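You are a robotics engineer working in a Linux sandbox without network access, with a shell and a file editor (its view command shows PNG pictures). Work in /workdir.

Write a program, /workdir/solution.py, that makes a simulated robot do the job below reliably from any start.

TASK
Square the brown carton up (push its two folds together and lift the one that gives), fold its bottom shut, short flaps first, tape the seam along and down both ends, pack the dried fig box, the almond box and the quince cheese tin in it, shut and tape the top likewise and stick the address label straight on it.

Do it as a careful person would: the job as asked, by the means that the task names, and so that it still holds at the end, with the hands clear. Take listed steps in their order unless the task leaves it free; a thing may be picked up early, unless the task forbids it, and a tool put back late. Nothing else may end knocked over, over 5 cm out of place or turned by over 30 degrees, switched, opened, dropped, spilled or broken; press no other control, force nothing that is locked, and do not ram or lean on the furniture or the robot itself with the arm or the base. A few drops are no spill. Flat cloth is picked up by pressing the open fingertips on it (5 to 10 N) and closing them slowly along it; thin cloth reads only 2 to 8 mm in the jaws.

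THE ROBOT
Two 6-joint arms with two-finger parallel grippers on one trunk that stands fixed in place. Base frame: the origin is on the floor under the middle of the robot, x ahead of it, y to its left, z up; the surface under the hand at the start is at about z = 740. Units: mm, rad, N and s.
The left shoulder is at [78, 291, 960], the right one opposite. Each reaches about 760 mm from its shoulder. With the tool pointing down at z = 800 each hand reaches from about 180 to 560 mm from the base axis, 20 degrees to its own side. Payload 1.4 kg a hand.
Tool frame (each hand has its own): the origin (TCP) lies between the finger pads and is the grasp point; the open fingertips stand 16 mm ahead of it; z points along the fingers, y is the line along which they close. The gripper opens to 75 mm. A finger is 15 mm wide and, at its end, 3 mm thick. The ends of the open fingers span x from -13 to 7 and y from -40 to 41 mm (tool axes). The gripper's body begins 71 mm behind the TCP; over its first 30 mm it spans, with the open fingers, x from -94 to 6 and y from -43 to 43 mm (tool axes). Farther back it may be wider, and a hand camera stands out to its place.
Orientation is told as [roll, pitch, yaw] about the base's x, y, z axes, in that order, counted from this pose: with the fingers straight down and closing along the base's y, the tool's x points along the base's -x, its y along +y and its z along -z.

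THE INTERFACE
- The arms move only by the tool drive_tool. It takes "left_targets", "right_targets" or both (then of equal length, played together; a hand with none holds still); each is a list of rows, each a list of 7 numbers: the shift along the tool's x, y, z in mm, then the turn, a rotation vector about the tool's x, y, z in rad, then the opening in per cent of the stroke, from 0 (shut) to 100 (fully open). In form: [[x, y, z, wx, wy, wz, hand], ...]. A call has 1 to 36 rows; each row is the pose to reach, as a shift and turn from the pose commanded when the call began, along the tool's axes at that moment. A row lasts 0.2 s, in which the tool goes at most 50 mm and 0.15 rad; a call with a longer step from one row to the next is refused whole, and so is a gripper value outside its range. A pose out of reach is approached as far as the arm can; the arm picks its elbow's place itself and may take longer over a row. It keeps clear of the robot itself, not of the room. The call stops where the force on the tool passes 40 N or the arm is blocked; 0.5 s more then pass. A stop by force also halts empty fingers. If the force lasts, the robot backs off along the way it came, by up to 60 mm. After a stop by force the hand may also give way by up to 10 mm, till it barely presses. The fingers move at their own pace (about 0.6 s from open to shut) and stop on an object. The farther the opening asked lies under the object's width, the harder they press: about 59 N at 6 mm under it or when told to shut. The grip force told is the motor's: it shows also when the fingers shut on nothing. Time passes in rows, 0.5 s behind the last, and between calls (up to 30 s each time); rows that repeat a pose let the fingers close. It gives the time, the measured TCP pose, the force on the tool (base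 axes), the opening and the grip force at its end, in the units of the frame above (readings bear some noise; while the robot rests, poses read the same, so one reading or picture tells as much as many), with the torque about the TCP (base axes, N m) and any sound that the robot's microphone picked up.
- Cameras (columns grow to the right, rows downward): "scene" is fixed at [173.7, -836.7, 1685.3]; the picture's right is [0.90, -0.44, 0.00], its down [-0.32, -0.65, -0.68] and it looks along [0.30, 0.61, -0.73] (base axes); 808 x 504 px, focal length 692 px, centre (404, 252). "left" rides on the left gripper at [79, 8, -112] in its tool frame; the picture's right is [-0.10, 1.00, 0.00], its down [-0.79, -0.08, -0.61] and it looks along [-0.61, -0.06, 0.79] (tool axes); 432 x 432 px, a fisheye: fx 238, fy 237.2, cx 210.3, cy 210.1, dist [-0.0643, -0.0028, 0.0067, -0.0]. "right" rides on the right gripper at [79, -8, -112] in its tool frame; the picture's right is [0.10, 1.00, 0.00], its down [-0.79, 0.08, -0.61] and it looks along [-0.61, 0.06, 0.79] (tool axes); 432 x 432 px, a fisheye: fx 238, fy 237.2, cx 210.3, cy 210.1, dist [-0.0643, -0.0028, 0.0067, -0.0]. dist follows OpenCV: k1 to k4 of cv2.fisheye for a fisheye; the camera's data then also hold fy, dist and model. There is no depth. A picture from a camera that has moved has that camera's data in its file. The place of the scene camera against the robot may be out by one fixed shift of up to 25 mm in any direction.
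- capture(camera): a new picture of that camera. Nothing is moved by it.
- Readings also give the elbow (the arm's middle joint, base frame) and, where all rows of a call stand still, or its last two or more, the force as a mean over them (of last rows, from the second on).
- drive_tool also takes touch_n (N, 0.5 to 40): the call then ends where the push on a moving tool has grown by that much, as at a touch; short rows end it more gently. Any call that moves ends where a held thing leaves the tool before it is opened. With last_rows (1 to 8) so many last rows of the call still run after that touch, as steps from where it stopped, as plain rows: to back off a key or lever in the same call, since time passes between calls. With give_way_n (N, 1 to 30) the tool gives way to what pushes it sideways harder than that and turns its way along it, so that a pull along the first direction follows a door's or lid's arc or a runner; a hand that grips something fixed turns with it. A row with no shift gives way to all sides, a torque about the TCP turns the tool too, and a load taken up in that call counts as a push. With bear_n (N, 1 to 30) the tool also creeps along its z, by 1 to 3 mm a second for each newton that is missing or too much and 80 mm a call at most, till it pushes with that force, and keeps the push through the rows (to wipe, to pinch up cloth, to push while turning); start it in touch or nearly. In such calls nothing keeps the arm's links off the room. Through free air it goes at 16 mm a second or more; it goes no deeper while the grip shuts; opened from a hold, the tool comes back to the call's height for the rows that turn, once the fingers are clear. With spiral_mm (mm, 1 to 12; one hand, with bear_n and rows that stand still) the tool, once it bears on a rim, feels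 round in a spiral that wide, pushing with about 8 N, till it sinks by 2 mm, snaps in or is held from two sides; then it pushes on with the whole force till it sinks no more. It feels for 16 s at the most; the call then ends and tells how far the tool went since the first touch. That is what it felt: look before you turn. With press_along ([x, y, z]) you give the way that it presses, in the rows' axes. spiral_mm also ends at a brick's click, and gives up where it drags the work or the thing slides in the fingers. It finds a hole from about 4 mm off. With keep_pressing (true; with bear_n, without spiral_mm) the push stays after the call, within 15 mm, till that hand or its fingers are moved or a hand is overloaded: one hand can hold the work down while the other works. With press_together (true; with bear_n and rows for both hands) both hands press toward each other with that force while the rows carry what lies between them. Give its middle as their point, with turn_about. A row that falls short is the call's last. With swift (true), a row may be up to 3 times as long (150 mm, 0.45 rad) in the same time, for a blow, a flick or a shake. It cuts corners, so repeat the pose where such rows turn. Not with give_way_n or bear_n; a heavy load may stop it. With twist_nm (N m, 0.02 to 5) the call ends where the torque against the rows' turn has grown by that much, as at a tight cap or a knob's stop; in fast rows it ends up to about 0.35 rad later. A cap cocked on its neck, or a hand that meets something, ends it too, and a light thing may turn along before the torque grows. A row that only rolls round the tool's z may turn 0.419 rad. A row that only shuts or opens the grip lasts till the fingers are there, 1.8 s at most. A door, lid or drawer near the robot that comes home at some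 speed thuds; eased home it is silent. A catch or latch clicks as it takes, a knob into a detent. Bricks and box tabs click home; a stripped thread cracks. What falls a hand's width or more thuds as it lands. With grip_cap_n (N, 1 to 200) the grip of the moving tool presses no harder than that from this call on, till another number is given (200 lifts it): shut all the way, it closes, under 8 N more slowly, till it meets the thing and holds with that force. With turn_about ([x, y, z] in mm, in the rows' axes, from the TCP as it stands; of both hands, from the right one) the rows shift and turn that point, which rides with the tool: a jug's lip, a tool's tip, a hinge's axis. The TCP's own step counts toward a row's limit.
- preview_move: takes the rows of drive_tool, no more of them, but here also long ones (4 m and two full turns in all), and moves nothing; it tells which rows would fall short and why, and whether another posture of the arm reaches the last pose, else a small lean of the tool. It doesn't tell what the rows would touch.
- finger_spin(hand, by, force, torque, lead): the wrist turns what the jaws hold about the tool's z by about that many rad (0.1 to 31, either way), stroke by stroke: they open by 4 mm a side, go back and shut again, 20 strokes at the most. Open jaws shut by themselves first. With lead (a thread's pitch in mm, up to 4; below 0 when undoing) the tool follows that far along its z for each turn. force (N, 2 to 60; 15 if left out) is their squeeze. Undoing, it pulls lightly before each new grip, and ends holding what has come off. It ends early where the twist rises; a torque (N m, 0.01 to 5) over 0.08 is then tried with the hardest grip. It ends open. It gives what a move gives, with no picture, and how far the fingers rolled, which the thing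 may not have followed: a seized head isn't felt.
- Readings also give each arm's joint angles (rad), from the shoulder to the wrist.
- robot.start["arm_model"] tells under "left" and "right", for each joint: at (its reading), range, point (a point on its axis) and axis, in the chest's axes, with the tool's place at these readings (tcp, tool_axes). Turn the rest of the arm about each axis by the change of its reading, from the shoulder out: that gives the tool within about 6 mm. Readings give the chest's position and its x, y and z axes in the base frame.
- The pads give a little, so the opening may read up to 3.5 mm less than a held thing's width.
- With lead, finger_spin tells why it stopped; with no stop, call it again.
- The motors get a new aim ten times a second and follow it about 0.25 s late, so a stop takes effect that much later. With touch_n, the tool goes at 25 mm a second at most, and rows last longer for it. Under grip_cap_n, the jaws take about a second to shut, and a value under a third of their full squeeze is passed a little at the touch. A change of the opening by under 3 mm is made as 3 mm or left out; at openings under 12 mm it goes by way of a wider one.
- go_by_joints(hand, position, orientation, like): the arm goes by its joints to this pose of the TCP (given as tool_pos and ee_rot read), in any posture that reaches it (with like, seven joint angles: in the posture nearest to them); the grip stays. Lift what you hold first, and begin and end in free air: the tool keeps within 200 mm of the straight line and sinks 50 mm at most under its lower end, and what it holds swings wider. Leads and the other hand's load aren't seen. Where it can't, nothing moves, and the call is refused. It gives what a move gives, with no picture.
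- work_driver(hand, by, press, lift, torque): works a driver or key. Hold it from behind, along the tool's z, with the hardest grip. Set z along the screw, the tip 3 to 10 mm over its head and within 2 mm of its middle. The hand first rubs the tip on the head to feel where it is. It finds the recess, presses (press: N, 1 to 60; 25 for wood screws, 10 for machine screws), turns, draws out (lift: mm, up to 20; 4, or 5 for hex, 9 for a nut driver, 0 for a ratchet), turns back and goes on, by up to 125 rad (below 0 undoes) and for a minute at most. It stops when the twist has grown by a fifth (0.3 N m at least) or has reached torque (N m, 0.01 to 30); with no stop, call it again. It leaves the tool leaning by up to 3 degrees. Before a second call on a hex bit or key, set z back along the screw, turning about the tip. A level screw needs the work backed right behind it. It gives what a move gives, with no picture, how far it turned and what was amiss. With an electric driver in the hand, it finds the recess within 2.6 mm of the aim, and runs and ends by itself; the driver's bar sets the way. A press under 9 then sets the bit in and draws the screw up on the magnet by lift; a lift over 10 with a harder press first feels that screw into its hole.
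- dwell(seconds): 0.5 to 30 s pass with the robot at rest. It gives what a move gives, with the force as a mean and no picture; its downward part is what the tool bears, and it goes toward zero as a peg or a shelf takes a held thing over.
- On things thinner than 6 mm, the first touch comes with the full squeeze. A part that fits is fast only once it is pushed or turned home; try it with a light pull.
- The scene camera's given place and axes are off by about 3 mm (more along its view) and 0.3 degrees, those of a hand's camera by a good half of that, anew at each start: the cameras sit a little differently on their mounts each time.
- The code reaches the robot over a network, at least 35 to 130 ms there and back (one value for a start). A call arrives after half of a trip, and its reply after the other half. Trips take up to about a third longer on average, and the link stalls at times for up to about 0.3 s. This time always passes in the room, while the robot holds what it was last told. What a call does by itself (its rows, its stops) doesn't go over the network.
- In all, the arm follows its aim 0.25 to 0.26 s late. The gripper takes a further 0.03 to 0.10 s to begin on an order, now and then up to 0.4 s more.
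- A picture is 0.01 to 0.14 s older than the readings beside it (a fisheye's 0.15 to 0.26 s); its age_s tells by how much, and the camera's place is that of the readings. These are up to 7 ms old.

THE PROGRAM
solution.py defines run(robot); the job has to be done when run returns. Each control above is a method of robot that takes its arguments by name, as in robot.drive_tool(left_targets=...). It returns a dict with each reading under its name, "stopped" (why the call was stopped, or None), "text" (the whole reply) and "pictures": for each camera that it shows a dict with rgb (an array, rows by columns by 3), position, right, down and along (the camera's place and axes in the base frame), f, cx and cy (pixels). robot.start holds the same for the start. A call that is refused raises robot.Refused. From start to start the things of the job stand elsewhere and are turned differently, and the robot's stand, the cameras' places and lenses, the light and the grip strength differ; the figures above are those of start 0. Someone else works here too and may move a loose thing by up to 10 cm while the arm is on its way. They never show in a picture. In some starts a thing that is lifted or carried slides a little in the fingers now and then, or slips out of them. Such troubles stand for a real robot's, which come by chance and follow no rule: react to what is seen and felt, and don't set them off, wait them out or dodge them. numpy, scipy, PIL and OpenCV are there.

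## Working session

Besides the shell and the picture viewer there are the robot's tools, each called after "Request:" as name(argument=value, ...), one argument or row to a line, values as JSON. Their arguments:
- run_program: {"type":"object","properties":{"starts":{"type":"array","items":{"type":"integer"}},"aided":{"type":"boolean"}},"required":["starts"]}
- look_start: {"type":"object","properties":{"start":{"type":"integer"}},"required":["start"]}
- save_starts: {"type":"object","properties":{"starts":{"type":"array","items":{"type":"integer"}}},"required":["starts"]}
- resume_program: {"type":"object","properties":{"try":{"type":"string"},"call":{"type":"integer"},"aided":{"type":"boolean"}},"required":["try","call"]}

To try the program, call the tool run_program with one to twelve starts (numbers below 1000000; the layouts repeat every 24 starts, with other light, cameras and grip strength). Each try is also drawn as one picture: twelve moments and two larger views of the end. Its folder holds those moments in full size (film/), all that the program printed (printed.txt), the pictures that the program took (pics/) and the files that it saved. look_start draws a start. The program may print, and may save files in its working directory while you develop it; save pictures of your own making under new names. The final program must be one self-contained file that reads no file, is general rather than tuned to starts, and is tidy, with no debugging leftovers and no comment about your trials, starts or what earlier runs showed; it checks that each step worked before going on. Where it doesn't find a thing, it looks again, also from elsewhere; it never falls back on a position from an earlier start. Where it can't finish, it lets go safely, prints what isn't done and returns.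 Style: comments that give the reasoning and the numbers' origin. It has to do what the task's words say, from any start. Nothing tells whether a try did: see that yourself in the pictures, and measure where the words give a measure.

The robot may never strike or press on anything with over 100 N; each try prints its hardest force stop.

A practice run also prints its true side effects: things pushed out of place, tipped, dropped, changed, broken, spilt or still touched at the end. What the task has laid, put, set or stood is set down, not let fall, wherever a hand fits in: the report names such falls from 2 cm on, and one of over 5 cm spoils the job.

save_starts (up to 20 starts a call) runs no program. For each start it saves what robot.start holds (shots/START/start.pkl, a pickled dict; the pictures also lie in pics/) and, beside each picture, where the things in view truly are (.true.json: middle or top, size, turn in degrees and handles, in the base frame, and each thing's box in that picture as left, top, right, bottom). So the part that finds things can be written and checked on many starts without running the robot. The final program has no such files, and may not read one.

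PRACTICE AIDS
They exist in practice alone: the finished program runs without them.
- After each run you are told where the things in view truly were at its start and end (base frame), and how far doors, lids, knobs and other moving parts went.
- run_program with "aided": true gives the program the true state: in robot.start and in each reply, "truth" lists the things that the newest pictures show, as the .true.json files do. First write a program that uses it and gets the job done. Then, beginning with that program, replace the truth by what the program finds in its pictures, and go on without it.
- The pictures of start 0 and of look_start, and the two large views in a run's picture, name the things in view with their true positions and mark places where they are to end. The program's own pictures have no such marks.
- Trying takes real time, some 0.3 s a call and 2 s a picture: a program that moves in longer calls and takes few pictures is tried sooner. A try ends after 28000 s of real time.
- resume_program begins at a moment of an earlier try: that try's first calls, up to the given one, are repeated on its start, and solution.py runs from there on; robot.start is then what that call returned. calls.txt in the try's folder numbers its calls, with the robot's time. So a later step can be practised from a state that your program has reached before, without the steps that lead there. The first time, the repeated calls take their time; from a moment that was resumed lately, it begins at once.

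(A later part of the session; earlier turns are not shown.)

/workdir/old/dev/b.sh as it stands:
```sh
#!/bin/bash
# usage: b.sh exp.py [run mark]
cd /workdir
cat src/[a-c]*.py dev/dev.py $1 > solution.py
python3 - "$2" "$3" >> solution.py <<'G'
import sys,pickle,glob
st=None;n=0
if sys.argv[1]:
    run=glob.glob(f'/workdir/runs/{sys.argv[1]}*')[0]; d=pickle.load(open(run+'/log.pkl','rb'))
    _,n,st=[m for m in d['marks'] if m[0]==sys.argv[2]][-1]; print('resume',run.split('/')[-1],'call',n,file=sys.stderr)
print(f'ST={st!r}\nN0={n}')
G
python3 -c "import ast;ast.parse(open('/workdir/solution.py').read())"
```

```bash
cd /workdir; dev/L 062_start3 '^park' 130; for s in 0 4 7; do echo "#### $s"; dev/L 062_start$s '^square' 130 | grep -E "RETRY|NO FIT|STOP|END|^(square|stand|crease|over|bend)" | cut -c1-60 | tr '\n' ';'; echo; dev/L 062_start$s '^stand_up' 130 | sed -n '2,7p'; done
```

```text
park_gun t=75 #47
 take right gun ([-95 -28 -6] R) t=75 #47
 [#51] gun@[569 -483]25 err [11. -2.9 -0.6] -0.1
 put right gun@[435 -604]20 t=93 #54
set_aside tin .. t=101 #61
 take right tin ([1 0 22] R) t=101 #61
 [#65] tin@[354 -349]60 err [0.3 -0.5 -0.2] -0.0
 put right tin@[340 -435]124 t=114 #68
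set_aside almond .. t=124 #75
 take left almond ([5 3 16] R) t=124 #75
 [#79] almond@[377 216]-49 err [2.6 -3.8 -0.5] -0.1
 put left almond@[365 360]-169 t=136 #82
set_aside fig .. t=145 #89
 take left fig ([21 0 18] R) t=145 #89
 [#92] fig@[398 87]5 err [1.7 -3.2 -0.5] -0.3
 put left fig@[465 435]-222 t=155 #95
drag_flat carton@[460 -140] t=166 #102
 choose l 0.76 ([-45 -25 6] -30d 24d)
 [#106 r] c=[475 -152 745] yaw -17.7 skew 2 UP n0 l0 f0 r0 m125 s0.99 | err [0 -1 -1] [0.2 0.2 0.1] sk0 0 0 0 ?
 [#113 r] c=[472 -148 746] yaw -9.3 skew 2 UP n0 l0 f0 r0 m148 s0.89 | err [1 -6 0] [-0. 0.4 -0.7] sk0 -0 0 0 ?
drag_flat carton@[460 -140] t=187 #113
 choose l 0.59 ([-45 -25 6] -30d 24d)
 [#116 r] c=[471 -143 745] yaw -8.5 skew 2 UP n0 l0 f0 r0 m125 s0.99 | err [1 -1 -1] [0.3 0.2 0.1] sk-0 -0 0 0 ?
 [#123 r] c=[469 -145 746] yaw -6.0 skew 2 UP n0 l0 f0 r0 m144 s0.85 | err [1 -5 0] [-0. 0.2 -0.2] sk-0 -0 0 0 ?
drag_flat carton@[460 -140] t=206 #123
 choose l 0.68 ([-45 -25 6] -60d 24d)
 [#126 r] c=[469 -141 745] yaw -5.7 skew 2 UP n0 l0 f0 r0 m122 s1.00 | err [0 -1 -2] [0.4 0.1 0.1] sk0 -0 0 0 ?
 [#133 r] c=[469 -145 746] yaw -5.6 skew 2 UP n0 l0 f0 r0 m145 s0.84 | err [1 -4 0] [0. 0.2 0.2] sk0 -0 0 0 0
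square t=224 #133
 [#136 r] c=[468 -143 745] yaw -6.0 skew 2 UP n0 l0 f0 r0 m123 s0.95 | err [0 -3 -1] [-0.2 0.5 -0.3] sk-0 -0 0 0 0
 [#140 l] c=[471 -144 747] yaw -5.4 skew 2 UP n0 l0 f0 r0 m172 s0.93 | err [3 -4 1] [-0.4 0.4 0.4] sk-0 -0 0 0 0
 [#155 r] c=[484 -70 818] yaw -6.6 skew 89 UP n0 l0 f0 r0 m186 s0.78 | err [2 -3 -1] [-0.1 -0.1 0. ] sk-1 0 0 -1 -1
stand_up [442 -80] 7d t=308 #155
 [#160 l] c=[483 -72 820] yaw -6.0 skew 89 tilt 89 UP n-0 l-0 f1 r0 m103 s0.66 | err [1 -5 1] [-0.4 0.6 0.7] sk-1 -0 -0 -0 -1
 [#171 l] c=[450 -75 869] yaw 7.3 skew 86 UP n1 l-0 f-1 r1 m186 s0.72 | err [6 -4 -3] [-0.1 0. 0.2] sk-0 1 -0 -2 -0
== mark open call 171 t=348 cpu 17
crease right right t=348 #171
 [#175 r] c=[445 -71 870] yaw 7.5 skew 86 UP n0 l-0 f-1 r1 m151 s0.80 | err [2 0 -1] [0.2 0.3 0.3] sk0 0 -0 -1 -0
 [#187 r] c=[447 -69 871] yaw 6.4 skew 86 UP n0 l-0 f-4 r48 m239 s0.72 | err [3 -1 0] [0. 0.5 -0.4] sk0 0 -0 -2 1
overbend right right t=377 #187
 choose r 0.76 (12d -40)
 [#191 r] c=[447 -69 870] yaw 6.6 skew 86 UP n1 l-0 f-4 r49 m185 s0.76 | err [3 -1 -1] [-0. 0.3 -0.1] sk0 1 -0 -1 1
 [#199 r] c=[446 -72 871] yaw 8.4 skew 87 UP n0 l-1 f-4 r111 m277 s0.79 | err [3 -1 0] [0.2 0.2 -0.3] sk0 0 -1 -1 0
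crease left left t=420 #199
 [#204 l] c=[447 -74 869] yaw 8.6 skew 87 UP n1 l-1 f-3 r112 m211 s0.78 | err [3 -3 -2] [0.1 0.6 -0.1] sk0 1 -1 -1 1
 [#217 l] c=[450 -75 869] yaw 8.4 skew 87 UP n-1 l51 f-4 r112 m196 s0.78 | err [6 -4 -3] [-0.3 0.1 -0.1] sk-0 -1 -1 -2 17
overbend left left t=454 #217
 choose l 0.61 (16d -35)
 [#220 l] c=[452 -73 872] yaw 8.3 skew 87 UP n0 l52 f-4 r112 m145 s0.75 | err [8 -2 0] [-0.5 0.4 -0.2] sk-0 0 -0 -2 17
 [#227 l] c=[446 -73 869] yaw 5.8 skew 87 UP n0 l95 f-4 r111 m194 s0.67 | err [6 -5 -2] [-0.2 0.3 0. ] sk-0 0 -0 -1 16
== mark bshort call 227 t=493 cpu 22
bend_long far t=493 #227
 choose l 0.83 (1 80d 85 70d)
 [#231 l] NO FIT | true c=[424 -69 871] yaw 5.7 skew 87 UP n-0 l95 f-2 r94
 [#235 l] c=[446 -72 869] yaw 5.7 skew 87 UP n0 l95 f-4 r111 m188 s0.66 | err [6 -4 -2] [-0.2 0.2 -0. ] sk-0 0 -0 -1 16
 [#249 l] NO FIT | true c=[421 -70 871] yaw 5.2 skew 88 UP n-0 l95 f38 r94
 [#254 l] c=[442 -68 872] yaw 5.4 skew 88 UP n1 l96 f38 r111 m183 s0.73 | err [5 0 1] [-0.5 0.3 0.2] sk0 1 1 0 16
crease right near t=568 #254
 [#259 r] c=[440 -70 869] yaw 5.4 skew 88 UP n2 l97 f38 r110 m200 s0.82 | err [3 -2 -2] [-0.3 0.3 0.2] sk0 2 2 0 16
 [#272 r] c=[441 -70 871] yaw 4.8 skew 88 UP n48 l97 f39 r110 m221 s0.71 | err [3 -1 0] [-0.1 0.6 -0.4] sk0 2 2 2 16
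== mark blong call 272 t=602 cpu 27
END t=602 calls 272 cpu 27
#### 0
square t=168 #101;stand_up [442 -80] 7d t=252 #123;crease right right t=289 #139;overbend right right t=319 #155;crease left left t=361 #167;overbend left left t=395 #185;bend_long far t=433 #195;crease right near t=480 #210;END t=511 calls 227 cpu 19;
 [#128 l] c=[470 -44 818] yaw 0.2 skew 88 tilt 89 UP n-0 l0 f2 r2 m95 s0.78 | err [-1 0 0] [-0.2 0.5 -0.1] sk-1 0 0 1 1
 [#139 l] c=[447 -78 870] yaw 6.3 skew 84 UP n1 l-1 f-4 r3 m178 s0.67 | err [-2 -2 -1] [-0.1 0.1 -1.6] sk1 1 -1 -1 2
== mark open call 139 t=289 cpu 14
crease right right t=289 #139
 [#143 r] c=[451 -76 871] yaw 7.0 skew 84 UP n2 l-1 f-4 r4 m125 s0.72 | err [2 0 0] [0.4 0.3 -0.9] sk1 1 -1 -2 2
 [#155 r] c=[454 -72 870] yaw 6.4 skew 85 UP n1 l1 f-8 r45 m265 s0.82 | err [1 0 -1] [-0.2 0.4 -0.1] sk0 0 1 -2 0
#### 4
square t=166 #100; [#122 r] NO FIT | true c=[492 -40 818] yaw -2.6 skew 88 UP ;stand_up [442 -80] 7d t=256 #125;crease right right t=289 #140; [#156 r] NO FIT | true c=[462 -63 871] yaw 6.3 skew 85 UP n;overbend right right t=332 #161;crease left left t=377 #173;overbend left left t=412 #191;bend_long far t=451 #201;crease right near t=498 #216;END t=529 calls 233 cpu 22;
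 [#129 l] c=[474 -47 820] yaw -2.7 skew 89 UP n1 l2 f-0 r3 m96 s0.75 | err [0 -2 2] [0. 0.4 -0.1] sk1 1 2 -2 1
 [#140 l] c=[444 -75 869] yaw 7.4 skew 83 UP n0 l-0 f-4 r0 m204 s0.77 | err [4 -4 -2] [-0.1 -0.4 -0.5] sk0 -0 -0 -1 -1
== mark open call 140 t=289 cpu 14
crease right right t=289 #140
 [#144 r] c=[442 -72 870] yaw 7.3 skew 83 UP n0 l-0 f-4 r1 m117 s0.69 | err [2 0 -1] [0.2 0. -0.7] sk-0 -0 -0 -1 -0
 [#156 r] NO FIT | true c=[462 -63 871] yaw 6.3 skew 85 UP n0 l-0 f-6 r46
#### 7
square t=143 #85;stand_up [442 -80] 7d t=226 #107;crease right right t=261 #123;overbend right right t=290 #139;crease left left t=332 #151;overbend left left t=366 #169;bend_long far t=405 #179;crease right near t=452 #194;END t=484 calls 211 cpu 17;
 choose r 0.13 (-1 35d 76d 10)
 [#112 l] c=[470 -46 818] yaw -0.9 skew 89 tilt 89 UP n0 l0 f2 r3 m114 s0.86 | err [-1 -1 -1] [-0.2 0.6 0.2] sk-1 0 0 1 1
 [#123 l] c=[446 -74 870] yaw 8.2 skew 85 UP n1 l-0 f-5 r1 m205 s0.78 | err [3 -2 -2] [0. -0.5 0.1] sk-0 0 -0 -1 -0
== mark open call 123 t=261 cpu 12
crease right right t=261 #123
 choose r 0.98 (14d 6d -1 0)
```

```bash
cd /workdir; ls; wc -l src/*; cat dev/b.sh; cat dev/z3.py
```

```text
dev
old
pics
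runs
shots
solution.py
src
start0
v
   225 src/a_math.py
   418 src/b_rig.py
    87 src/c_model.py
   228 src/d_eye.py
   268 src/e_find.py
   131 src/f_look.py
   327 src/g_start.py
   230 src/h_flaps.py
   197 src/i_tape.py
    70 src/j_turn.py
    51 src/k_pack.py
    60 src/l_label.py
     8 src/m_job.py
  2300 total
#!/bin/bash
# usage: b.sh exp.py|stage [run mark]
cd /workdir
if [ -f "$1" ]; then cat src/[a-w]*.py dev/dev.py dev/z3.py $1 > solution.py; else (cat src/[a-w]*.py dev/dev.py dev/z3.py; echo "def exp(g): stages(g,'$1')") > solution.py; fi
python3 - "$2" "$3" >> solution.py <<'G'
import sys,pickle,glob
st=None;n=0
if sys.argv[1]:
    run=glob.glob(f'/workdir/runs/{sys.argv[1]}' if 'start' in sys.argv[1] else f'/workdir/runs/{sys.argv[1]}*')[0]; d=pickle.load(open(run+'/log.pkl','rb'))
    _,n,st=[m for m in d['marks'] if m[0]==sys.argv[2]][-1]; print('resume',run.split('/')[-1],'call',n,file=sys.stderr)
import os; print(f'ST={st!r}\nN0={n}\nPEEK={os.environ.get("PEEK","").split()}')
G
python3 -c "import ast;ast.parse(open('/workdir/solution.py').read())"
STAGES=[('survey',lambda g:survey(g)),('open',lambda g:G.update(home=open_carton(g))),
 ('bshort',lambda g:[fold_short(g,w,STOOD) for w in('right','left')]),('blong',lambda g:[fold_long(g,w,BOTTOM) for w in('far','near')]),
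 ('btape',lambda g:(tape(g,BOTTOM),lay_down(g,'right'),inspect(g))),('over',lambda g:turn_over(g)),
 ('packed',lambda g:(pack(g,'fig',LEFT_PACKS),pack(g,'almond',LEFT_PACKS),pack(g,'tin',TOP))),
 ('tshort',lambda g:[fold_short(g,w,TOP) for w in('right','left')]),('tlong',lambda g:[fold_long(g,w,TOP) for w in('far','near')]),
 ('ttape',lambda g:(tape(g,TOP),lay_down(g,'right'),inspect(g))),('label',lambda g:stick_label(g)),('done',lambda g:(return_gun(g,G['home']),g.rest(*HANDS)))]
def inspect(g):
    mid,S=seam(g.carton); g.rest('right')
    view(g,'left',mid+S[0]*100-Z*10,S[0]+.8*Z,250); g.rest('left')
    view(g,'right',mid-S[0]*100-Z*10,-S[0]+.8*Z,250)
def stages(g,last):
    names=[n for n,_ in STAGES]; more=getattr(g,'more',None) or dict(stage='survey' if g.carton else None)
    if more.get('home'): G['home']=Thing('gun',*more['home'])
    for n,f in STAGES[names.index(more['stage'])+1 if more['stage'] else 0:names.index(last)+1]:
        f(g); keep(g,n,dict(stage=n,home=G.get('home') and (G['home'].p,G['home'].yaw)))
```

```bash
cd /workdir; cat src/a_math.py src/b_rig.py
```

```text
import re
from functools import wraps
from itertools import product

import cv2
import numpy as np
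from scipy import ndimage
from scipy.optimize import least_squares
from scipy.spatial.transform import Rotation

# ---------------------------------------------------------------- geometry (mm, rad, N; base frame)

X, Y, Z = np.eye(3)
NOTHING = np.zeros(3)
DEG = np.pi / 180
TABLE = 740.0
DOWN = np.diag([-1.0, 1.0, -1.0])       # tool axes with the fingers straight down
HANDS = ('left', 'right')
SIDE = {'left': 1, 'right': -1}
OTHER = {'left': 'right', 'right': 'left'}


class GiveUp(Exception):
    """A step that cannot be done; the text says which."""


class Retry(GiveUp):
    """A step that went wrong, or whose thing was moved, and that may work when begun again."""


def vec(*a):
    return np.array(a, float)


def norm(v):
    return float(np.linalg.norm(v))


def unit(v):
    return np.asarray(v, float) / np.linalg.norm(v)


def wrap(a, period=2 * np.pi):
    return (a + period / 2) % period - period / 2


def rot(v):
    return cv2.Rodrigues(np.asarray(v, float).reshape(3))[0]


def rotvec(R):
    return Rotation.from_matrix(R).as_rotvec()


def about(axis, angle):
    """Turn about base axis 0, 1 or 2; an array of angles gives an array of matrices."""
    angle = np.asarray(angle, float)
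    R = np.zeros(angle.shape + (3, 3))
    i, j = (axis + 1) % 3, (axis + 2) % 3
    R[..., axis, axis] = 1
    R[..., i, i] = R[..., j, j] = np.cos(angle)
    R[..., j, i] = np.sin(angle)
    R[..., i, j] = -np.sin(angle)
    return R


def Rx(a):
    return about(0, a)


def Ry(a):
    return about(1, a)


def Rz(a):
    return about(2, a)


def heading(v):
    return float(np.arctan2(v[1], v[0]))


def level(a):
    return vec(np.cos(a), np.sin(a), 0)


def axes(z, x):
    """Tool axes with the fingers along z and the camera's side as near to x as can be."""
    z = unit(z)
    x = unit(x - z * np.dot(x, z))
    return np.column_stack([x, np.cross(z, x), z])


# ---------------------------------------------------------------- the arms

# Link lengths and joint ranges, reduced from robot.start["arm_model"]; the right arm mirrors the left.
SHOULDER, UPPER, FORE, FORE_TILT, WRIST = 20.0, 264.0, 252.4, 0.2395, 74.0
WRIST_TO_TCP = vec(44.2, 0, 166)
RANGE = np.array([[-2.583, 3.019], [-1.535, 2.059], [0.035, 3.054], [-1.535, 1.535], [0.035, 3.106], [-2.059, 2.059]])


def mount(hand):
    return vec(60, 300 * SIDE[hand], 960)


def chain(hand, q):
    """TCP, tool axes, and a point on each joint's axis with that axis. Takes one posture or many."""
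    s, q = SIDE[hand], np.moveaxis(np.asarray(q, float), -1, 0)
    A = Rz(-s * q[0])
    B = A @ Ry(q[1] + q[2] + q[3])
    C = B @ Rx(-s * (q[4] - np.pi / 2))
    R = C @ Rz(-s * q[5])
    shoulder = mount(hand) + A[..., 0] * SHOULDER
    elbow = shoulder + (A @ Ry(q[1]))[..., 2] * UPPER
    fore = elbow + (A @ Ry(q[1] + q[2] - FORE_TILT))[..., 2] * FORE
    wrist = fore + B[..., 2] * WRIST
    points = np.stack([0 * wrist + mount(hand), shoulder, elbow, fore, wrist, wrist], -2)
    turns = np.stack([-s * A[..., 2], A[..., 1], A[..., 1], A[..., 1], -s * B[..., 0], -s * C[..., 2]], -2)
    return wrist + R @ WRIST_TO_TCP, R, points, turns


def fk(hand, q):
    return chain(hand, q)[:2]


def ik(hand, p, R):
    """Elbow-up posture for one pose or many, and how far (rad) it keeps from the joints' ends and a straight arm."""
    s = SIDE[hand]
    w = p - R @ WRIST_TO_TCP - mount(hand)
    swing = np.arctan2(w[..., 1], w[..., 0])
    z = np.einsum('...ji,...j->...i', Rz(swing), R[..., 2])
    aside = np.arcsin(np.clip(-z[..., 1], -1, 1))
    pitch = np.arctan2(z[..., 0], z[..., 2])
    pitch = np.where(pitch < -np.pi / 2, pitch + 2 * np.pi, pitch)
    out = np.hypot(w[..., 0], w[..., 1]) - SHOULDER - WRIST * np.sin(pitch)
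    up = w[..., 2] - WRIST * np.cos(pitch)
    far = np.hypot(out, up)
    bend = np.arccos(np.clip((far ** 2 - UPPER ** 2 - FORE ** 2) / (2 * UPPER * FORE), -1, 1))
    q2 = np.arctan2(out, up) - np.arctan2(FORE * np.sin(bend), UPPER + FORE * np.cos(bend))
    q3 = bend + FORE_TILT
    M = np.swapaxes(Rz(swing) @ Ry(pitch) @ Rx(aside), -1, -2) @ R
    q = np.stack([-s * swing, q2, q3, pitch - q2 - q3, np.pi / 2 - s * aside,
                  -s * np.arctan2(M[..., 1, 0], M[..., 0, 0])], -1)
    margin = np.minimum(q - RANGE[:, 0], RANGE[:, 1] - q).min(-1)
    margin = np.minimum(margin, 1.4 - np.abs(aside))        # the wrist is singular at a quarter turn aside
    return q, np.minimum(margin, bend - 0.25 - np.maximum(far - UPPER - FORE, 0) / 100)


def joint_torque(hand, q, force, point):
    """N m at each joint that make the tool push with this force at this point (tool frame)."""
    p, R, points, turns = chain(hand, q)
    return np.einsum('...ij,...j->...i', np.cross(turns, (p + R @ point)[..., None, :] - points), force) / 1000


# ---------------------------------------------------------------- what could collide

def finger_balls():
    """One finger as balls (x, y from its inner face, z, radius): a fin that widens toward the tool's -x."""
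    balls = []
    for z, back, r in ((13.5, -10, 2.2), (8, -15, 2.8), (0, -22, 4), (-10, -31, 5.2), (-21, -43, 6.5),
                       (-33, -62, 8.5), (-44, -85, 9), (-58, -96, 12)):
        count = int(np.clip((6 - back) / (2.4 * r), 2, 4))
        balls += [(x, r, z, r) for x in np.linspace(back + r, 6 - r, count)]
    return np.array(balls)


FINGER = finger_balls()
PALM = np.array([(x, y, -72, 13) for x in (-82, -57, -32, -7) for y in (-30, 0, 30)]      # slide plate
                + [(-44, 0, z, 32) for z in (-105, -130, -160)] + [(-82, 0, -92, 14)]     # motor
                + [(x, 0, -117, 8) for x in (0, 20, 40, 60)] + [(87, 0, -121, 20)])       # camera on its rod


def arm_balls(hand, q, gap, held=None):
    """Centres (..., n, 3) and radii of balls that cover the arm, the shoulder last; held adds balls in the tool frame."""
    p, R, points, turns = chain(hand, q)
    fingers = FINGER + vec(0, gap / 2, 0, 0)
    tool = np.vstack([fingers, fingers * vec(1, -1, 1, 1), PALM] + ([] if held is None else [held]))
    shoulder, elbow, fore, wrist = (points[..., i, :] for i in range(1, 5))
    knee = elbow + np.cross((fore - elbow) / FORE, turns[..., 1, :]) * 55      # the forearm is cranked at the elbow
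    motor = -SIDE[hand] * turns[..., 4, :]
    links = ([(wrist - motor * 55, 38), ((fore + wrist) / 2, 36)]
             + [(knee + (fore - knee) * t, 40) for t in (1, 0.85, 0.7, 0.5, 0.3, 0.1)]
             + [(shoulder + (elbow - shoulder) * t, 45) for t in (1, 0.75, 0.5, 0.25, 0)])
    centres = np.concatenate([p[..., None, :] + np.einsum('...ij,kj->...ki', R, tool[:, :3]),
                              np.stack([c for c, _ in links], -2)], -2)
    return centres, np.r_[tool[:, 3], [r for _, r in links]]


class Box:
    """A block in the room: its middle, its axes as columns, and its full size."""

    def __init__(self, centre, R, size):
        self.centre, self.R, self.half = np.asarray(centre, float), R, np.asarray(size, float) / 2

    def distance(self, points):
        d = np.abs((points - self.centre) @ self.R) - self.half
        return np.linalg.norm(np.maximum(d, 0), axis=-1) + np.minimum(d.max(-1), 0)

    def corners(self):
        signs = np.array([(i, j, k) for i in (-1, 1) for j in (-1, 1) for k in (-1, 1)])
        return self.centre + signs * self.half @ self.R.T


class Balls:
    """The room that an arm takes up, as an obstacle."""

    def __init__(self, centres, radii):
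        self.centres, self.radii = centres.reshape(-1, 3), np.broadcast_to(radii, centres.shape[:-1]).ravel()

    def distance(self, points):
        d2 = (points ** 2).sum(-1)[..., None] + (self.centres ** 2).sum(-1) - 2 * points @ self.centres.T
        return (np.sqrt(np.maximum(d2, 0)) - self.radii).min(-1)


def clear_of(balls, boxes):
    """Least gap between the balls of an arm (one posture or many) and the boxes."""
    centres, radii = balls
    return min([float((b.distance(centres) - radii).min()) for b in boxes], default=1e3)


def apart(a, b):
    """Least gap between two arms, posture by posture."""
    (ca, ra), (cb, rb) = a, b
    d2 = (ca ** 2).sum(-1)[..., :, None] + (cb ** 2).sum(-1)[..., None, :] - 2 * ca @ np.swapaxes(cb, -1, -2)
    return float((np.sqrt(np.maximum(d2, 0)) - ra[:, None] - rb).min())


# ---------------------------------------------------------------- moving the arms

# Measured by reversing each joint in free air: how far it stays behind its command, and its play behind the reading.
DRAG = vec(0.28, 0.62, 0.52, 0.33, 0.48, 0.40) * DEG
PLAY = vec(0.18, 0.03, 0.03, 0.03, 0.06, 0.09) * DEG
STIFFNESS = vec(80, 80, 80, 10, 10, 10)      # N m/rad, from the give under known loads
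TIP = vec(-1, 0, 16)                         # middle of the fingertips, tool frame
OPEN = 75.0
STAND = Box((-50, 0, 600), np.eye(3), (450, 1000, 600))     # the plate that carries the arms


def to(p=None, R=None, gap=None, push=None):
    """A waypoint: TCP, tool axes, opening (mm) and the force to press with; None keeps what was."""
    return [p, R, gap, push]


def tip_at(point, R, spot=TIP, gap=None, push=None):
    """The waypoint that puts a spot of the tool (or of what it holds) on a point."""
    return to(point - R @ spot, R, gap, push)


def backed(way, by, gap=None):
    """The waypoint this far back along the fingers."""
    return to(way[0] - by * way[1][:, 2], way[1], gap)


def camera_axes(data):
    return np.column_stack([data['right'], data['down'], data['along']])


class Arm:
    """What is known of one arm. All poses but `sent` are true ones, with the reading errors taken out."""

    def __init__(self, hand):
        self.hand = hand
        self.offset, self.shift, self.eye = np.zeros(6), np.zeros(3), np.zeros(6)     # joints, base, camera mount
        self.fixing = None              # the camera's place and axes in the tool frame, as told
        self.wood = (0.3, 0.6, 85)      # the table's redness, yellowness and brightness in this hand's camera
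        self.sense = np.zeros(6)        # the way each joint last moved, -1 to 1
        self.trim = np.zeros(6)         # what is left of the following error
        self.gap, self.push, self.spot = OPEN, np.zeros(3), TIP
        self.load = None                # weight (N) and its place in the tool frame
        self.holding = self.held = None     # a held thing's name, and balls that cover it
        self.grip = None                # the hand's pose in that thing's frame
        self.width = None               # the opening on a held thing
        self.aim = self.sent = None
        self.unsure = False             # a stop has left the robot's command only roughly known

    def empty(self):
        self.load = self.holding = self.held = self.width = None
        self.spot = TIP

    def joints(self, p, R):
        return ik(self.hand, p - self.shift, R)[0]

    def pose(self, q):
        p, R = fk(self.hand, q)
        return p + self.shift, R

    def reach(self, p, R, push=None):
        """Margin (rad) to the joints' ends. They hold for the command, and so with the lead for a push."""
        q, margin = ik(self.hand, p - self.shift, R)
        if np.min(margin) < -0.1:
            return -1.0
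        q = q - self.offset
        if push is not None:
            q = q + joint_torque(self.hand, q, push, self.spot) / STIFFNESS
        return float(np.min(ik(self.hand, *fk(self.hand, q))[1]))

    def balls(self, q, gap=None):
        gap = self.gap if gap is None else gap
        centres, radii = arm_balls(self.hand, q, max(gap, self.width or 0), self.held)
        return centres + self.shift, radii

    def told(self, way):
        """A waypoint as the robot gets it, with the lead for its push. Its guard between the arms goes by that."""
        q = self.joints(way[0], way[1])
        return to(*self.pose(q + joint_torque(self.hand, q, way[3], self.spot) / STIFFNESS))

    def swept(self, path, gap=None):
        """The room that the other arm keeps out of: the robot itself refuses rows that come within some 20 mm."""
        path = path + [self.told(way) for way in path]
        centres, radii = self.balls(self.joints(np.array([w[0] for w in path]), np.array([w[1] for w in path])), gap)
        return Balls(centres, radii + 20)

    def lead(self, q, sense, push):
        """How far the command has to lie beyond a true posture: reading error, friction, load and wanted push."""
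        torque = joint_torque(self.hand, q, push, self.spot)
        if self.load is not None:
            torque = torque + joint_torque(self.hand, q, self.load[0] * Z, self.load[1])
        return (DRAG + PLAY) * sense + torque / STIFFNESS + self.trim - self.offset


class Rig:
    """Both arms, driven in true poses, and the things that free moves keep away from."""

    def __init__(self, robot):
        self.robot, self.reply = robot, robot.start
        self.carton, self.table, self.things = None, None, {}
        self.touched = set()            # the flaps that may have been bent since they were last seen
        self.arm = {h: Arm(h) for h in HANDS}
        self.rng = np.random.default_rng(0)
        for h in HANDS:
            self.arm[h].sent = self.arm[h].aim = p, R = self.read(h)
            self.arm[h].fixing = (self.reply['pictures'][h]['position'] - p) @ R, R.T @ camera_axes(self.reply['pictures'][h])

    def read(self, hand):
        roll, pitch, yaw = self.reply[hand + '_ee_rot']
        return vec(*self.reply[hand + '_tool_pos']), Rz(yaw) @ Ry(pitch) @ Rx(roll) @ DOWN

    def posture(self, hand):
        arm = self.arm[hand]
        return ik(hand, *self.read(hand))[0] + arm.offset - PLAY * arm.sense

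    def at(self, hand):
        return self.arm[hand].pose(self.posture(hand))

    def point(self, hand, spot=TIP):
        p, R = self.at(hand)
        return p + R @ spot

    def miss(self, hand):
        """How far the hand's spot stands from its aim. A push that meets nothing takes it 3 mm a newton too far."""
        arm = self.arm[hand]
        return self.point(hand, arm.spot) - arm.aim[0] - arm.aim[1] @ arm.spot

    def opening(self, hand):
        return self.reply[hand + '_grip_width']

    def wait(self, seconds):
        self.reply = self.robot.dwell(seconds=seconds)

    def check_grip(self, hand, what):
        """The pads give, so a held thing reads up to 3.5 mm narrower than it is."""
        if not -min(6, 0.8 * self.arm[hand].width) < self.opening(hand) - self.arm[hand].width < 5:
            raise Retry(f'the {what} is not in the {hand} hand')

    def grip(self, hand, gap, cap=200):
        self.reply = self.robot.drive_tool(**{hand + '_targets': [[0, 0, 0, 0, 0, 0, gap / OPEN * 100]]},
                                           grip_cap_n=cap)
        self.arm[hand].gap = gap

    def steps(self, ways, speed, turn):
        """Cuts the waypoints of one or both hands into rows that keep in step."""
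        rows = {h: [] for h in ways}
        last = {h: [*self.arm[h].aim, self.arm[h].gap, self.arm[h].push] for h in ways}
        for i in range(max(map(len, ways.values()))):
            goal = {h: [old if new is None else new for new, old in zip(w[min(i, len(w) - 1)], last[h])]
                    for h, w in ways.items()}
            spin = {h: rotvec(last[h][1].T @ goal[h][1]) for h in ways}
            n = max(int(np.ceil(max(norm(goal[h][0] - last[h][0]) / speed, norm(spin[h]) / turn,
                                    norm(goal[h][3] - last[h][3]) / 2, 1) - 1e-6)) for h in ways)
            for h in ways:
                a, b = last[h], goal[h]
                rows[h] += [(a[0] + (b[0] - a[0]) * t, a[1] @ rot(spin[h] * t), b[2], a[3] + (b[3] - a[3]) * t)
                            for t in np.arange(1, n + 1) / n]
            last = goal
        return rows

    def go(self, left=None, right=None, speed=25, turn=0.1, hold=0):
        """Straight moves through the waypoints; speed (mm) and turn (rad) are per row."""
        ways = {h: w for h, w in zip(HANDS, (left, right)) if w is not None}
        rows = self.steps(ways, speed, turn)
        self.play({h: r + r[-1:] * hold for h, r in rows.items()})

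    def move(self, hand, *ways, **options):
        self.go(**{hand: list(ways)}, **options)

    def shift(self, hand, by, **options):
        self.move(hand, to(self.arm[hand].aim[0] + by), **options)

    def commands(self, rows):
        """Each row with the pose to send for it. Where the lead makes a step too long for a row, it is halved."""
        plan = {h: [] for h in rows}
        state = {h: (self.arm[h].joints(*self.arm[h].aim), self.arm[h].sense, ik(h, *self.arm[h].sent)[0])
                 for h in rows}
        for i in range(len(next(iter(rows.values())))):
            new, parts = {}, 1
            for h, (before, sense, sent) in state.items():
                q = self.arm[h].joints(*rows[h][i][:2])
                sense = np.clip(sense + (q - before) / (0.15 * DEG), -1, 1)
                new[h] = q, sense, q + self.arm[h].lead(q, sense, rows[h][i][3])
                (p0, R0), (p1, R1) = fk(h, sent), fk(h, new[h][2])
                parts = max(parts, int(np.ceil(max(norm(p1 - p0) / 47, norm(rotvec(R0.T @ R1)) / 0.125))))
            for h in rows:
                plan[h] += [(*fk(h, q), new[h][1], rows[h][i]) for q in np.linspace(state[h][2], new[h][2], parts + 1)[1:]]
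            state = new
        return plan

    def play(self, rows):
        """Sends the rows. A stop ends the step, but for the robot's notice that something has left an empty hand."""
        plan = self.commands(rows)
        while all(plan.values()):
            targets = {}
            for h in plan:
                p0, R0 = self.arm[h].sent
                targets[h] = np.array([[*R0.T @ (p - p0), *rotvec(R0.T @ R), row[2] / OPEN * 100]
                                       for p, R, _, row in plan[h][:36]])
            # A call ends before it has turned by 1.9 rad, where rotation vectors stop adding up well.
            turned = np.max([np.linalg.norm(t[:, 3:6], axis=1) for t in targets.values()], 0)
            count = int(np.argmax(np.r_[turned, 9] > 1.9))
            self.reply = self.robot.drive_tool(**{h + '_targets': t[:count].tolist() for h, t in targets.items()})
            short = [str(text) for key, text in self.reply.items() if 'out of reach' in key]
            stopped = self.reply['stopped'] or ' '.join(short)
            row = re.search(r'row (\d+)', stopped)
            last = (min(int(row.group(1)), count) if row else count) - 1
            for h in plan:
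                arm = self.arm[h]
                start = plan[h][last - 1][:2] if last else arm.sent
                p, R, arm.sense, row = plan[h][last]
                arm.sent, arm.aim, (arm.gap, arm.push) = (p, R), row[:2], row[2:]
                if stopped:
                    self.after_stop(h, start, 'measured one' in stopped)
                plan[h] = plan[h][min(last + 1, len(plan[h]) - 1) if stopped else count:]
            if 'left the tool' in stopped and not any(self.arm[h].width for h in plan):
                return self.play({h: [entry[3] for entry in plan[h]] for h in plan})
            if stopped:
                raise Retry(stopped)

    def after_stop(self, hand, start, reset):
        """A stop leaves the command on the row's line as far as the tool got, or puts it on the measured pose."""
        arm, (p, R) = self.arm[hand], self.read(hand)
        arm.unsure = True
        if reset:
            arm.sent, arm.push = (p, R), np.zeros(3)
        else:
            line, spin = arm.sent[0] - start[0], rotvec(start[1].T @ arm.sent[1])
            got = ((p - start[0]) @ line + 9e4 * rotvec(start[1].T @ R) @ spin) / max(line @ line + 9e4 * spin @ spin, 1e-9)
            arm.sent = start[0] + line * got, start[1] @ rot(spin * np.clip(got, 0, 1))
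        q = ik(hand, *arm.sent)[0]
        arm.aim = arm.pose(q - arm.lead(q + arm.offset, arm.sense, arm.push))

    def feel(self, hand):
        """The force with which the hand's spot presses, from how far the soft joints stay behind their aim."""
        arm, q = self.arm[hand], self.posture(hand)
        levers = np.array([joint_torque(hand, q, axis, arm.spot) for axis in (X, Y, Z)]).T / STIFFNESS[:, None]
        return arm.push + np.linalg.lstsq(levers, arm.joints(*arm.aim) - q, rcond=None)[0]

    def settle(self, hand):
        """In free air: takes out what is left of the following error."""
        arm = self.arm[hand]
        arm.trim = np.clip(arm.trim + arm.joints(*arm.aim) - self.posture(hand), -0.1, 0.1)
        self.move(hand, to(), hold=1)

    def anchor(self, hand):
        """In free air: sets the robot's command to a known pose, as all rows count from it."""
        arm = self.arm[hand]
        self.reply = self.robot.go_by_joints(hand=hand, position=arm.sent[0].tolist(), like=self.reply[hand + '_joint angles'],
                                             orientation=Rotation.from_matrix(arm.sent[1] @ DOWN).as_euler('xyz').tolist())
        arm.unsure = False

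    # -- free moves

    def room(self, without=()):
        """The boxes of the carton's boards and of all things on the table, but for the named ones."""
        without = [*without, *(arm.holding for arm in self.arm.values())]
        boxes = [box for name, box in self.things.items() if name not in without]
        return boxes + (self.carton.boxes(without) if self.carton else [])

    def clearance(self, hand, q, boxes, gap=None, other=True):
        """For each posture, the least gap to the table, the stand, the boxes and the other arm."""
        centres, radii = self.arm[hand].balls(q, gap)
        gaps = [centres[..., 2] - radii - TABLE] + [b.distance(centres) - radii for b in boxes]
        least = np.minimum(np.min(gaps, 0).min(-1), (STAND.distance(centres - self.arm[hand].shift) - radii)[..., :-2].min(-1))
        if other:
            mate = self.arm[OTHER[hand]]
            c, r = mate.balls(mate.joints(*mate.aim))
            d2 = (centres ** 2).sum(-1)[..., None] + (c ** 2).sum(-1) - 2 * centres @ c.T
            # The robot itself refuses rows that bring these balls within some 20 mm.
            least = np.minimum(least, (np.sqrt(np.maximum(d2, 0)) - r - radii[:, None]).min((-1, -2)) - 20)
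        return least

    def judge(self, hand, ways, boxes, gap=None, other=True):
        """Least joint margin (rad) and least gap (mm) over a list of waypoints."""
        p, R = np.array([w[0] for w in ways]), np.array([w[1] for w in ways])
        arm = self.arm[hand]
        reach = arm.reach(p, R, np.array([NOTHING if w[3] is None else w[3] for w in ways]))
        if reach < 0:
            return reach, -1e3
        return reach, float(self.clearance(hand, arm.joints(p, R), boxes, gap, other).min())

    def choose(self, hand, options, plan, boxes, gap=None, room=8, other=True):
        """The option whose waypoints leave 0.15 rad at the joints and `room` mm around the arm, or come nearest.

        Each option begins with its cost, in shares of these margins; `plan` makes the waypoints of the rest.
        Returns the share that is reached, and the option.
        """
        best = -np.inf, -np.inf, None
        for cost, *option in sorted(options, key=lambda o: o[0]):
            if 1 - cost <= best[0]:
                break
            reach, clear = self.judge(hand, plan(*option), boxes, gap, other)
            share = min(reach / 0.15, clear / room, 1)
            if share - cost > best[0]:
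                best = share - cost, share, option
        return best[1:]

    def route(self, hand, goal, gap):
        """A path in joint space that keeps 20 mm off everything, or less close to its two ends."""
        arm, boxes = self.arm[hand], self.room()
        start = arm.joints(*arm.aim)
        ends = [(q, float(self.clearance(hand, q, boxes, gap))) for q in (start, goal)]
        reach = min(0.03, arm.reach(*arm.aim) - 1e-3, arm.reach(*arm.pose(goal)) - 1e-3)

        def free(a, b):
            q = np.linspace(a, b, int(np.abs(b - a).max() / 0.03) + 2)
            need = np.min([np.full(len(q), 20.0)] + [c - 1 + 15 * np.abs(q - e).max(1) for e, c in ends], 0)
            p, R = arm.pose(q)
            return (np.abs(arm.joints(p, R) - q).max() < 1e-3 and arm.reach(p, R) >= reach
                    and bool((self.clearance(hand, q, boxes, gap) >= need).all()))

        if free(start, goal):
            return [start, goal]
        # Two trees grow toward each other (RRT-connect); the path is then cut short.
        trees = [[(start, None)], [(goal, None)]]
        low, high = np.minimum(start, goal) - 0.7, np.maximum(start, goal) + 0.7
        for attempt in range(2500):
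            mine, theirs = trees[attempt % 2], trees[1 - attempt % 2]
            wish = self.rng.uniform(np.maximum(low, RANGE[:, 0]), np.minimum(high, RANGE[:, 1]))
            near = min(mine, key=lambda node: norm(node[0] - wish))
            new = near[0] + (wish - near[0]) * min(1, self.rng.uniform(0.08, 0.6) / norm(wish - near[0]))
            if not free(near[0], new):
                continue
            mine.append((new, near))
            meet = min(theirs, key=lambda node: norm(node[0] - new))
            if free(new, meet[0]):
                break
        else:
            raise GiveUp(f'the {hand} arm finds no free way')
        halves = []
        for node in ((mine[-1], meet) if attempt % 2 == 0 else (meet, mine[-1])):
            halves.append([])
            while node:
                halves[-1].append(node[0])
                node = node[1]
        path = halves[0][::-1] + halves[1]
        for _ in range(40):
            i, j = sorted(self.rng.integers(0, len(path) - 1, 2))
            a, b = (path[k] + (path[k + 1] - path[k]) * self.rng.random() for k in (i, j))
            if i < j and free(a, b):
                path = path[:i + 1] + [a, b] + path[j + 1:]
        return path

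    def travel(self, hand, way, pace=1.0):
        """Takes one hand to a waypoint through free air."""
        arm = self.arm[hand]
        gap = arm.gap if way[2] is None else way[2]
        if arm.reach(way[0], way[1]) < 0.02:
            raise GiveUp(f'the {hand} arm cannot reach {np.round(way[0])}')
        if arm.unsure:
            self.anchor(hand)
        arm.trim = np.zeros(6)
        path = self.route(hand, arm.joints(way[0], way[1]), max(gap, arm.gap))
        fine = np.vstack([np.linspace(a, b, 40) for a, b in zip(path, path[1:])])
        p, R = arm.pose(fine)
        turn = np.linalg.norm(Rotation.from_matrix(np.swapaxes(R[:-1], 1, 2) @ R[1:]).as_rotvec(), axis=1)
        # Rows of 36 mm or 0.11 rad leave room for the lead under the call's limits; the ends are eased.
        cost = np.r_[0, np.cumsum(np.maximum(np.linalg.norm(np.diff(p, axis=0), axis=1) / 36, turn / 0.11))] / pace
        share = np.r_[0.5, np.ones(max(int(np.ceil(cost[-1] - 1.1)), 0)), 0.6]
        marks = np.cumsum(share) / share.sum() * cost[-1]
        p, R = arm.pose(np.column_stack([np.interp(marks, cost, column) for column in fine.T]))
        self.play({hand: [(a, b, gap, NOTHING) for a, b in zip(p, R)]})

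    def come(self, hand, way):
        """Travels to a waypoint and comes to rest exactly there."""
        self.travel(hand, way)
        self.settle(hand)

    def rest(self, *hands):
        """Takes the hands to their own sides, above all things and out of each other's way."""
        for hand in hands:
            place = vec(310, 330 * SIDE[hand], 985)
            if norm(self.arm[hand].aim[0] - place) > 30:
                self.travel(hand, to(place, DOWN, self.arm[hand].gap if self.arm[hand].width else OPEN))

    def back_off(self, hand):
        """After trouble: stops pressing, lets go of any flap, and takes the straight way out that has most room."""
        arm = self.arm[hand]
        if arm.width and self.opening(hand) < arm.width - 8:
            if arm.holding in self.things:        # it has slipped out, and is looked for under the hand first
                thing = self.things[arm.holding]
                below = self.point(hand, arm.load[1])
                self.things[arm.holding] = thing.at(vec(*below[:2], thing.p[2]), thing.yaw)
            arm.empty()
        elif arm.width and not arm.holding:
            arm.empty()
            self.grip(hand, 35)
        arm.trim, (p, R) = np.zeros(6), self.at(hand)
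        ways = [[to(p + unit(d) * far, R) for far in (15, 35, 60)]
                for d in [Z, -R[:, 2]] + [lift * Z + level(a) for lift in (0.3, 1.5) for a in np.arange(8) * np.pi / 4]]
        room = lambda way: sum(min(self.judge(hand, [w], self.room())[1], 30) for w in way)
        if self.clearance(hand, self.posture(hand), self.room()) < 15 or arm.push.any():
            self.move(hand, to(push=NOTHING), max(ways, key=room)[-1], speed=10)


def persistent(step):
    """Lets a step begin again when it meets trouble. Each step starts from what was last seen."""
    @wraps(step)
    def tries(rig, *args):
        for _ in range(5):
            try:
                return step(rig, *args)
            except Retry as trouble:
                last = trouble
                recover(rig)
        raise GiveUp(str(last))
    return tries


def recover(rig):
    for hand in HANDS * 2:
        try:
            rig.back_off(hand)
        except Retry:
            pass              # a hand that is stopped again gets its second turn
    look(rig, 'left' if rig.arm['right'].holding or rig.arm['left'].aim[0][1] < 200 else 'right')
```

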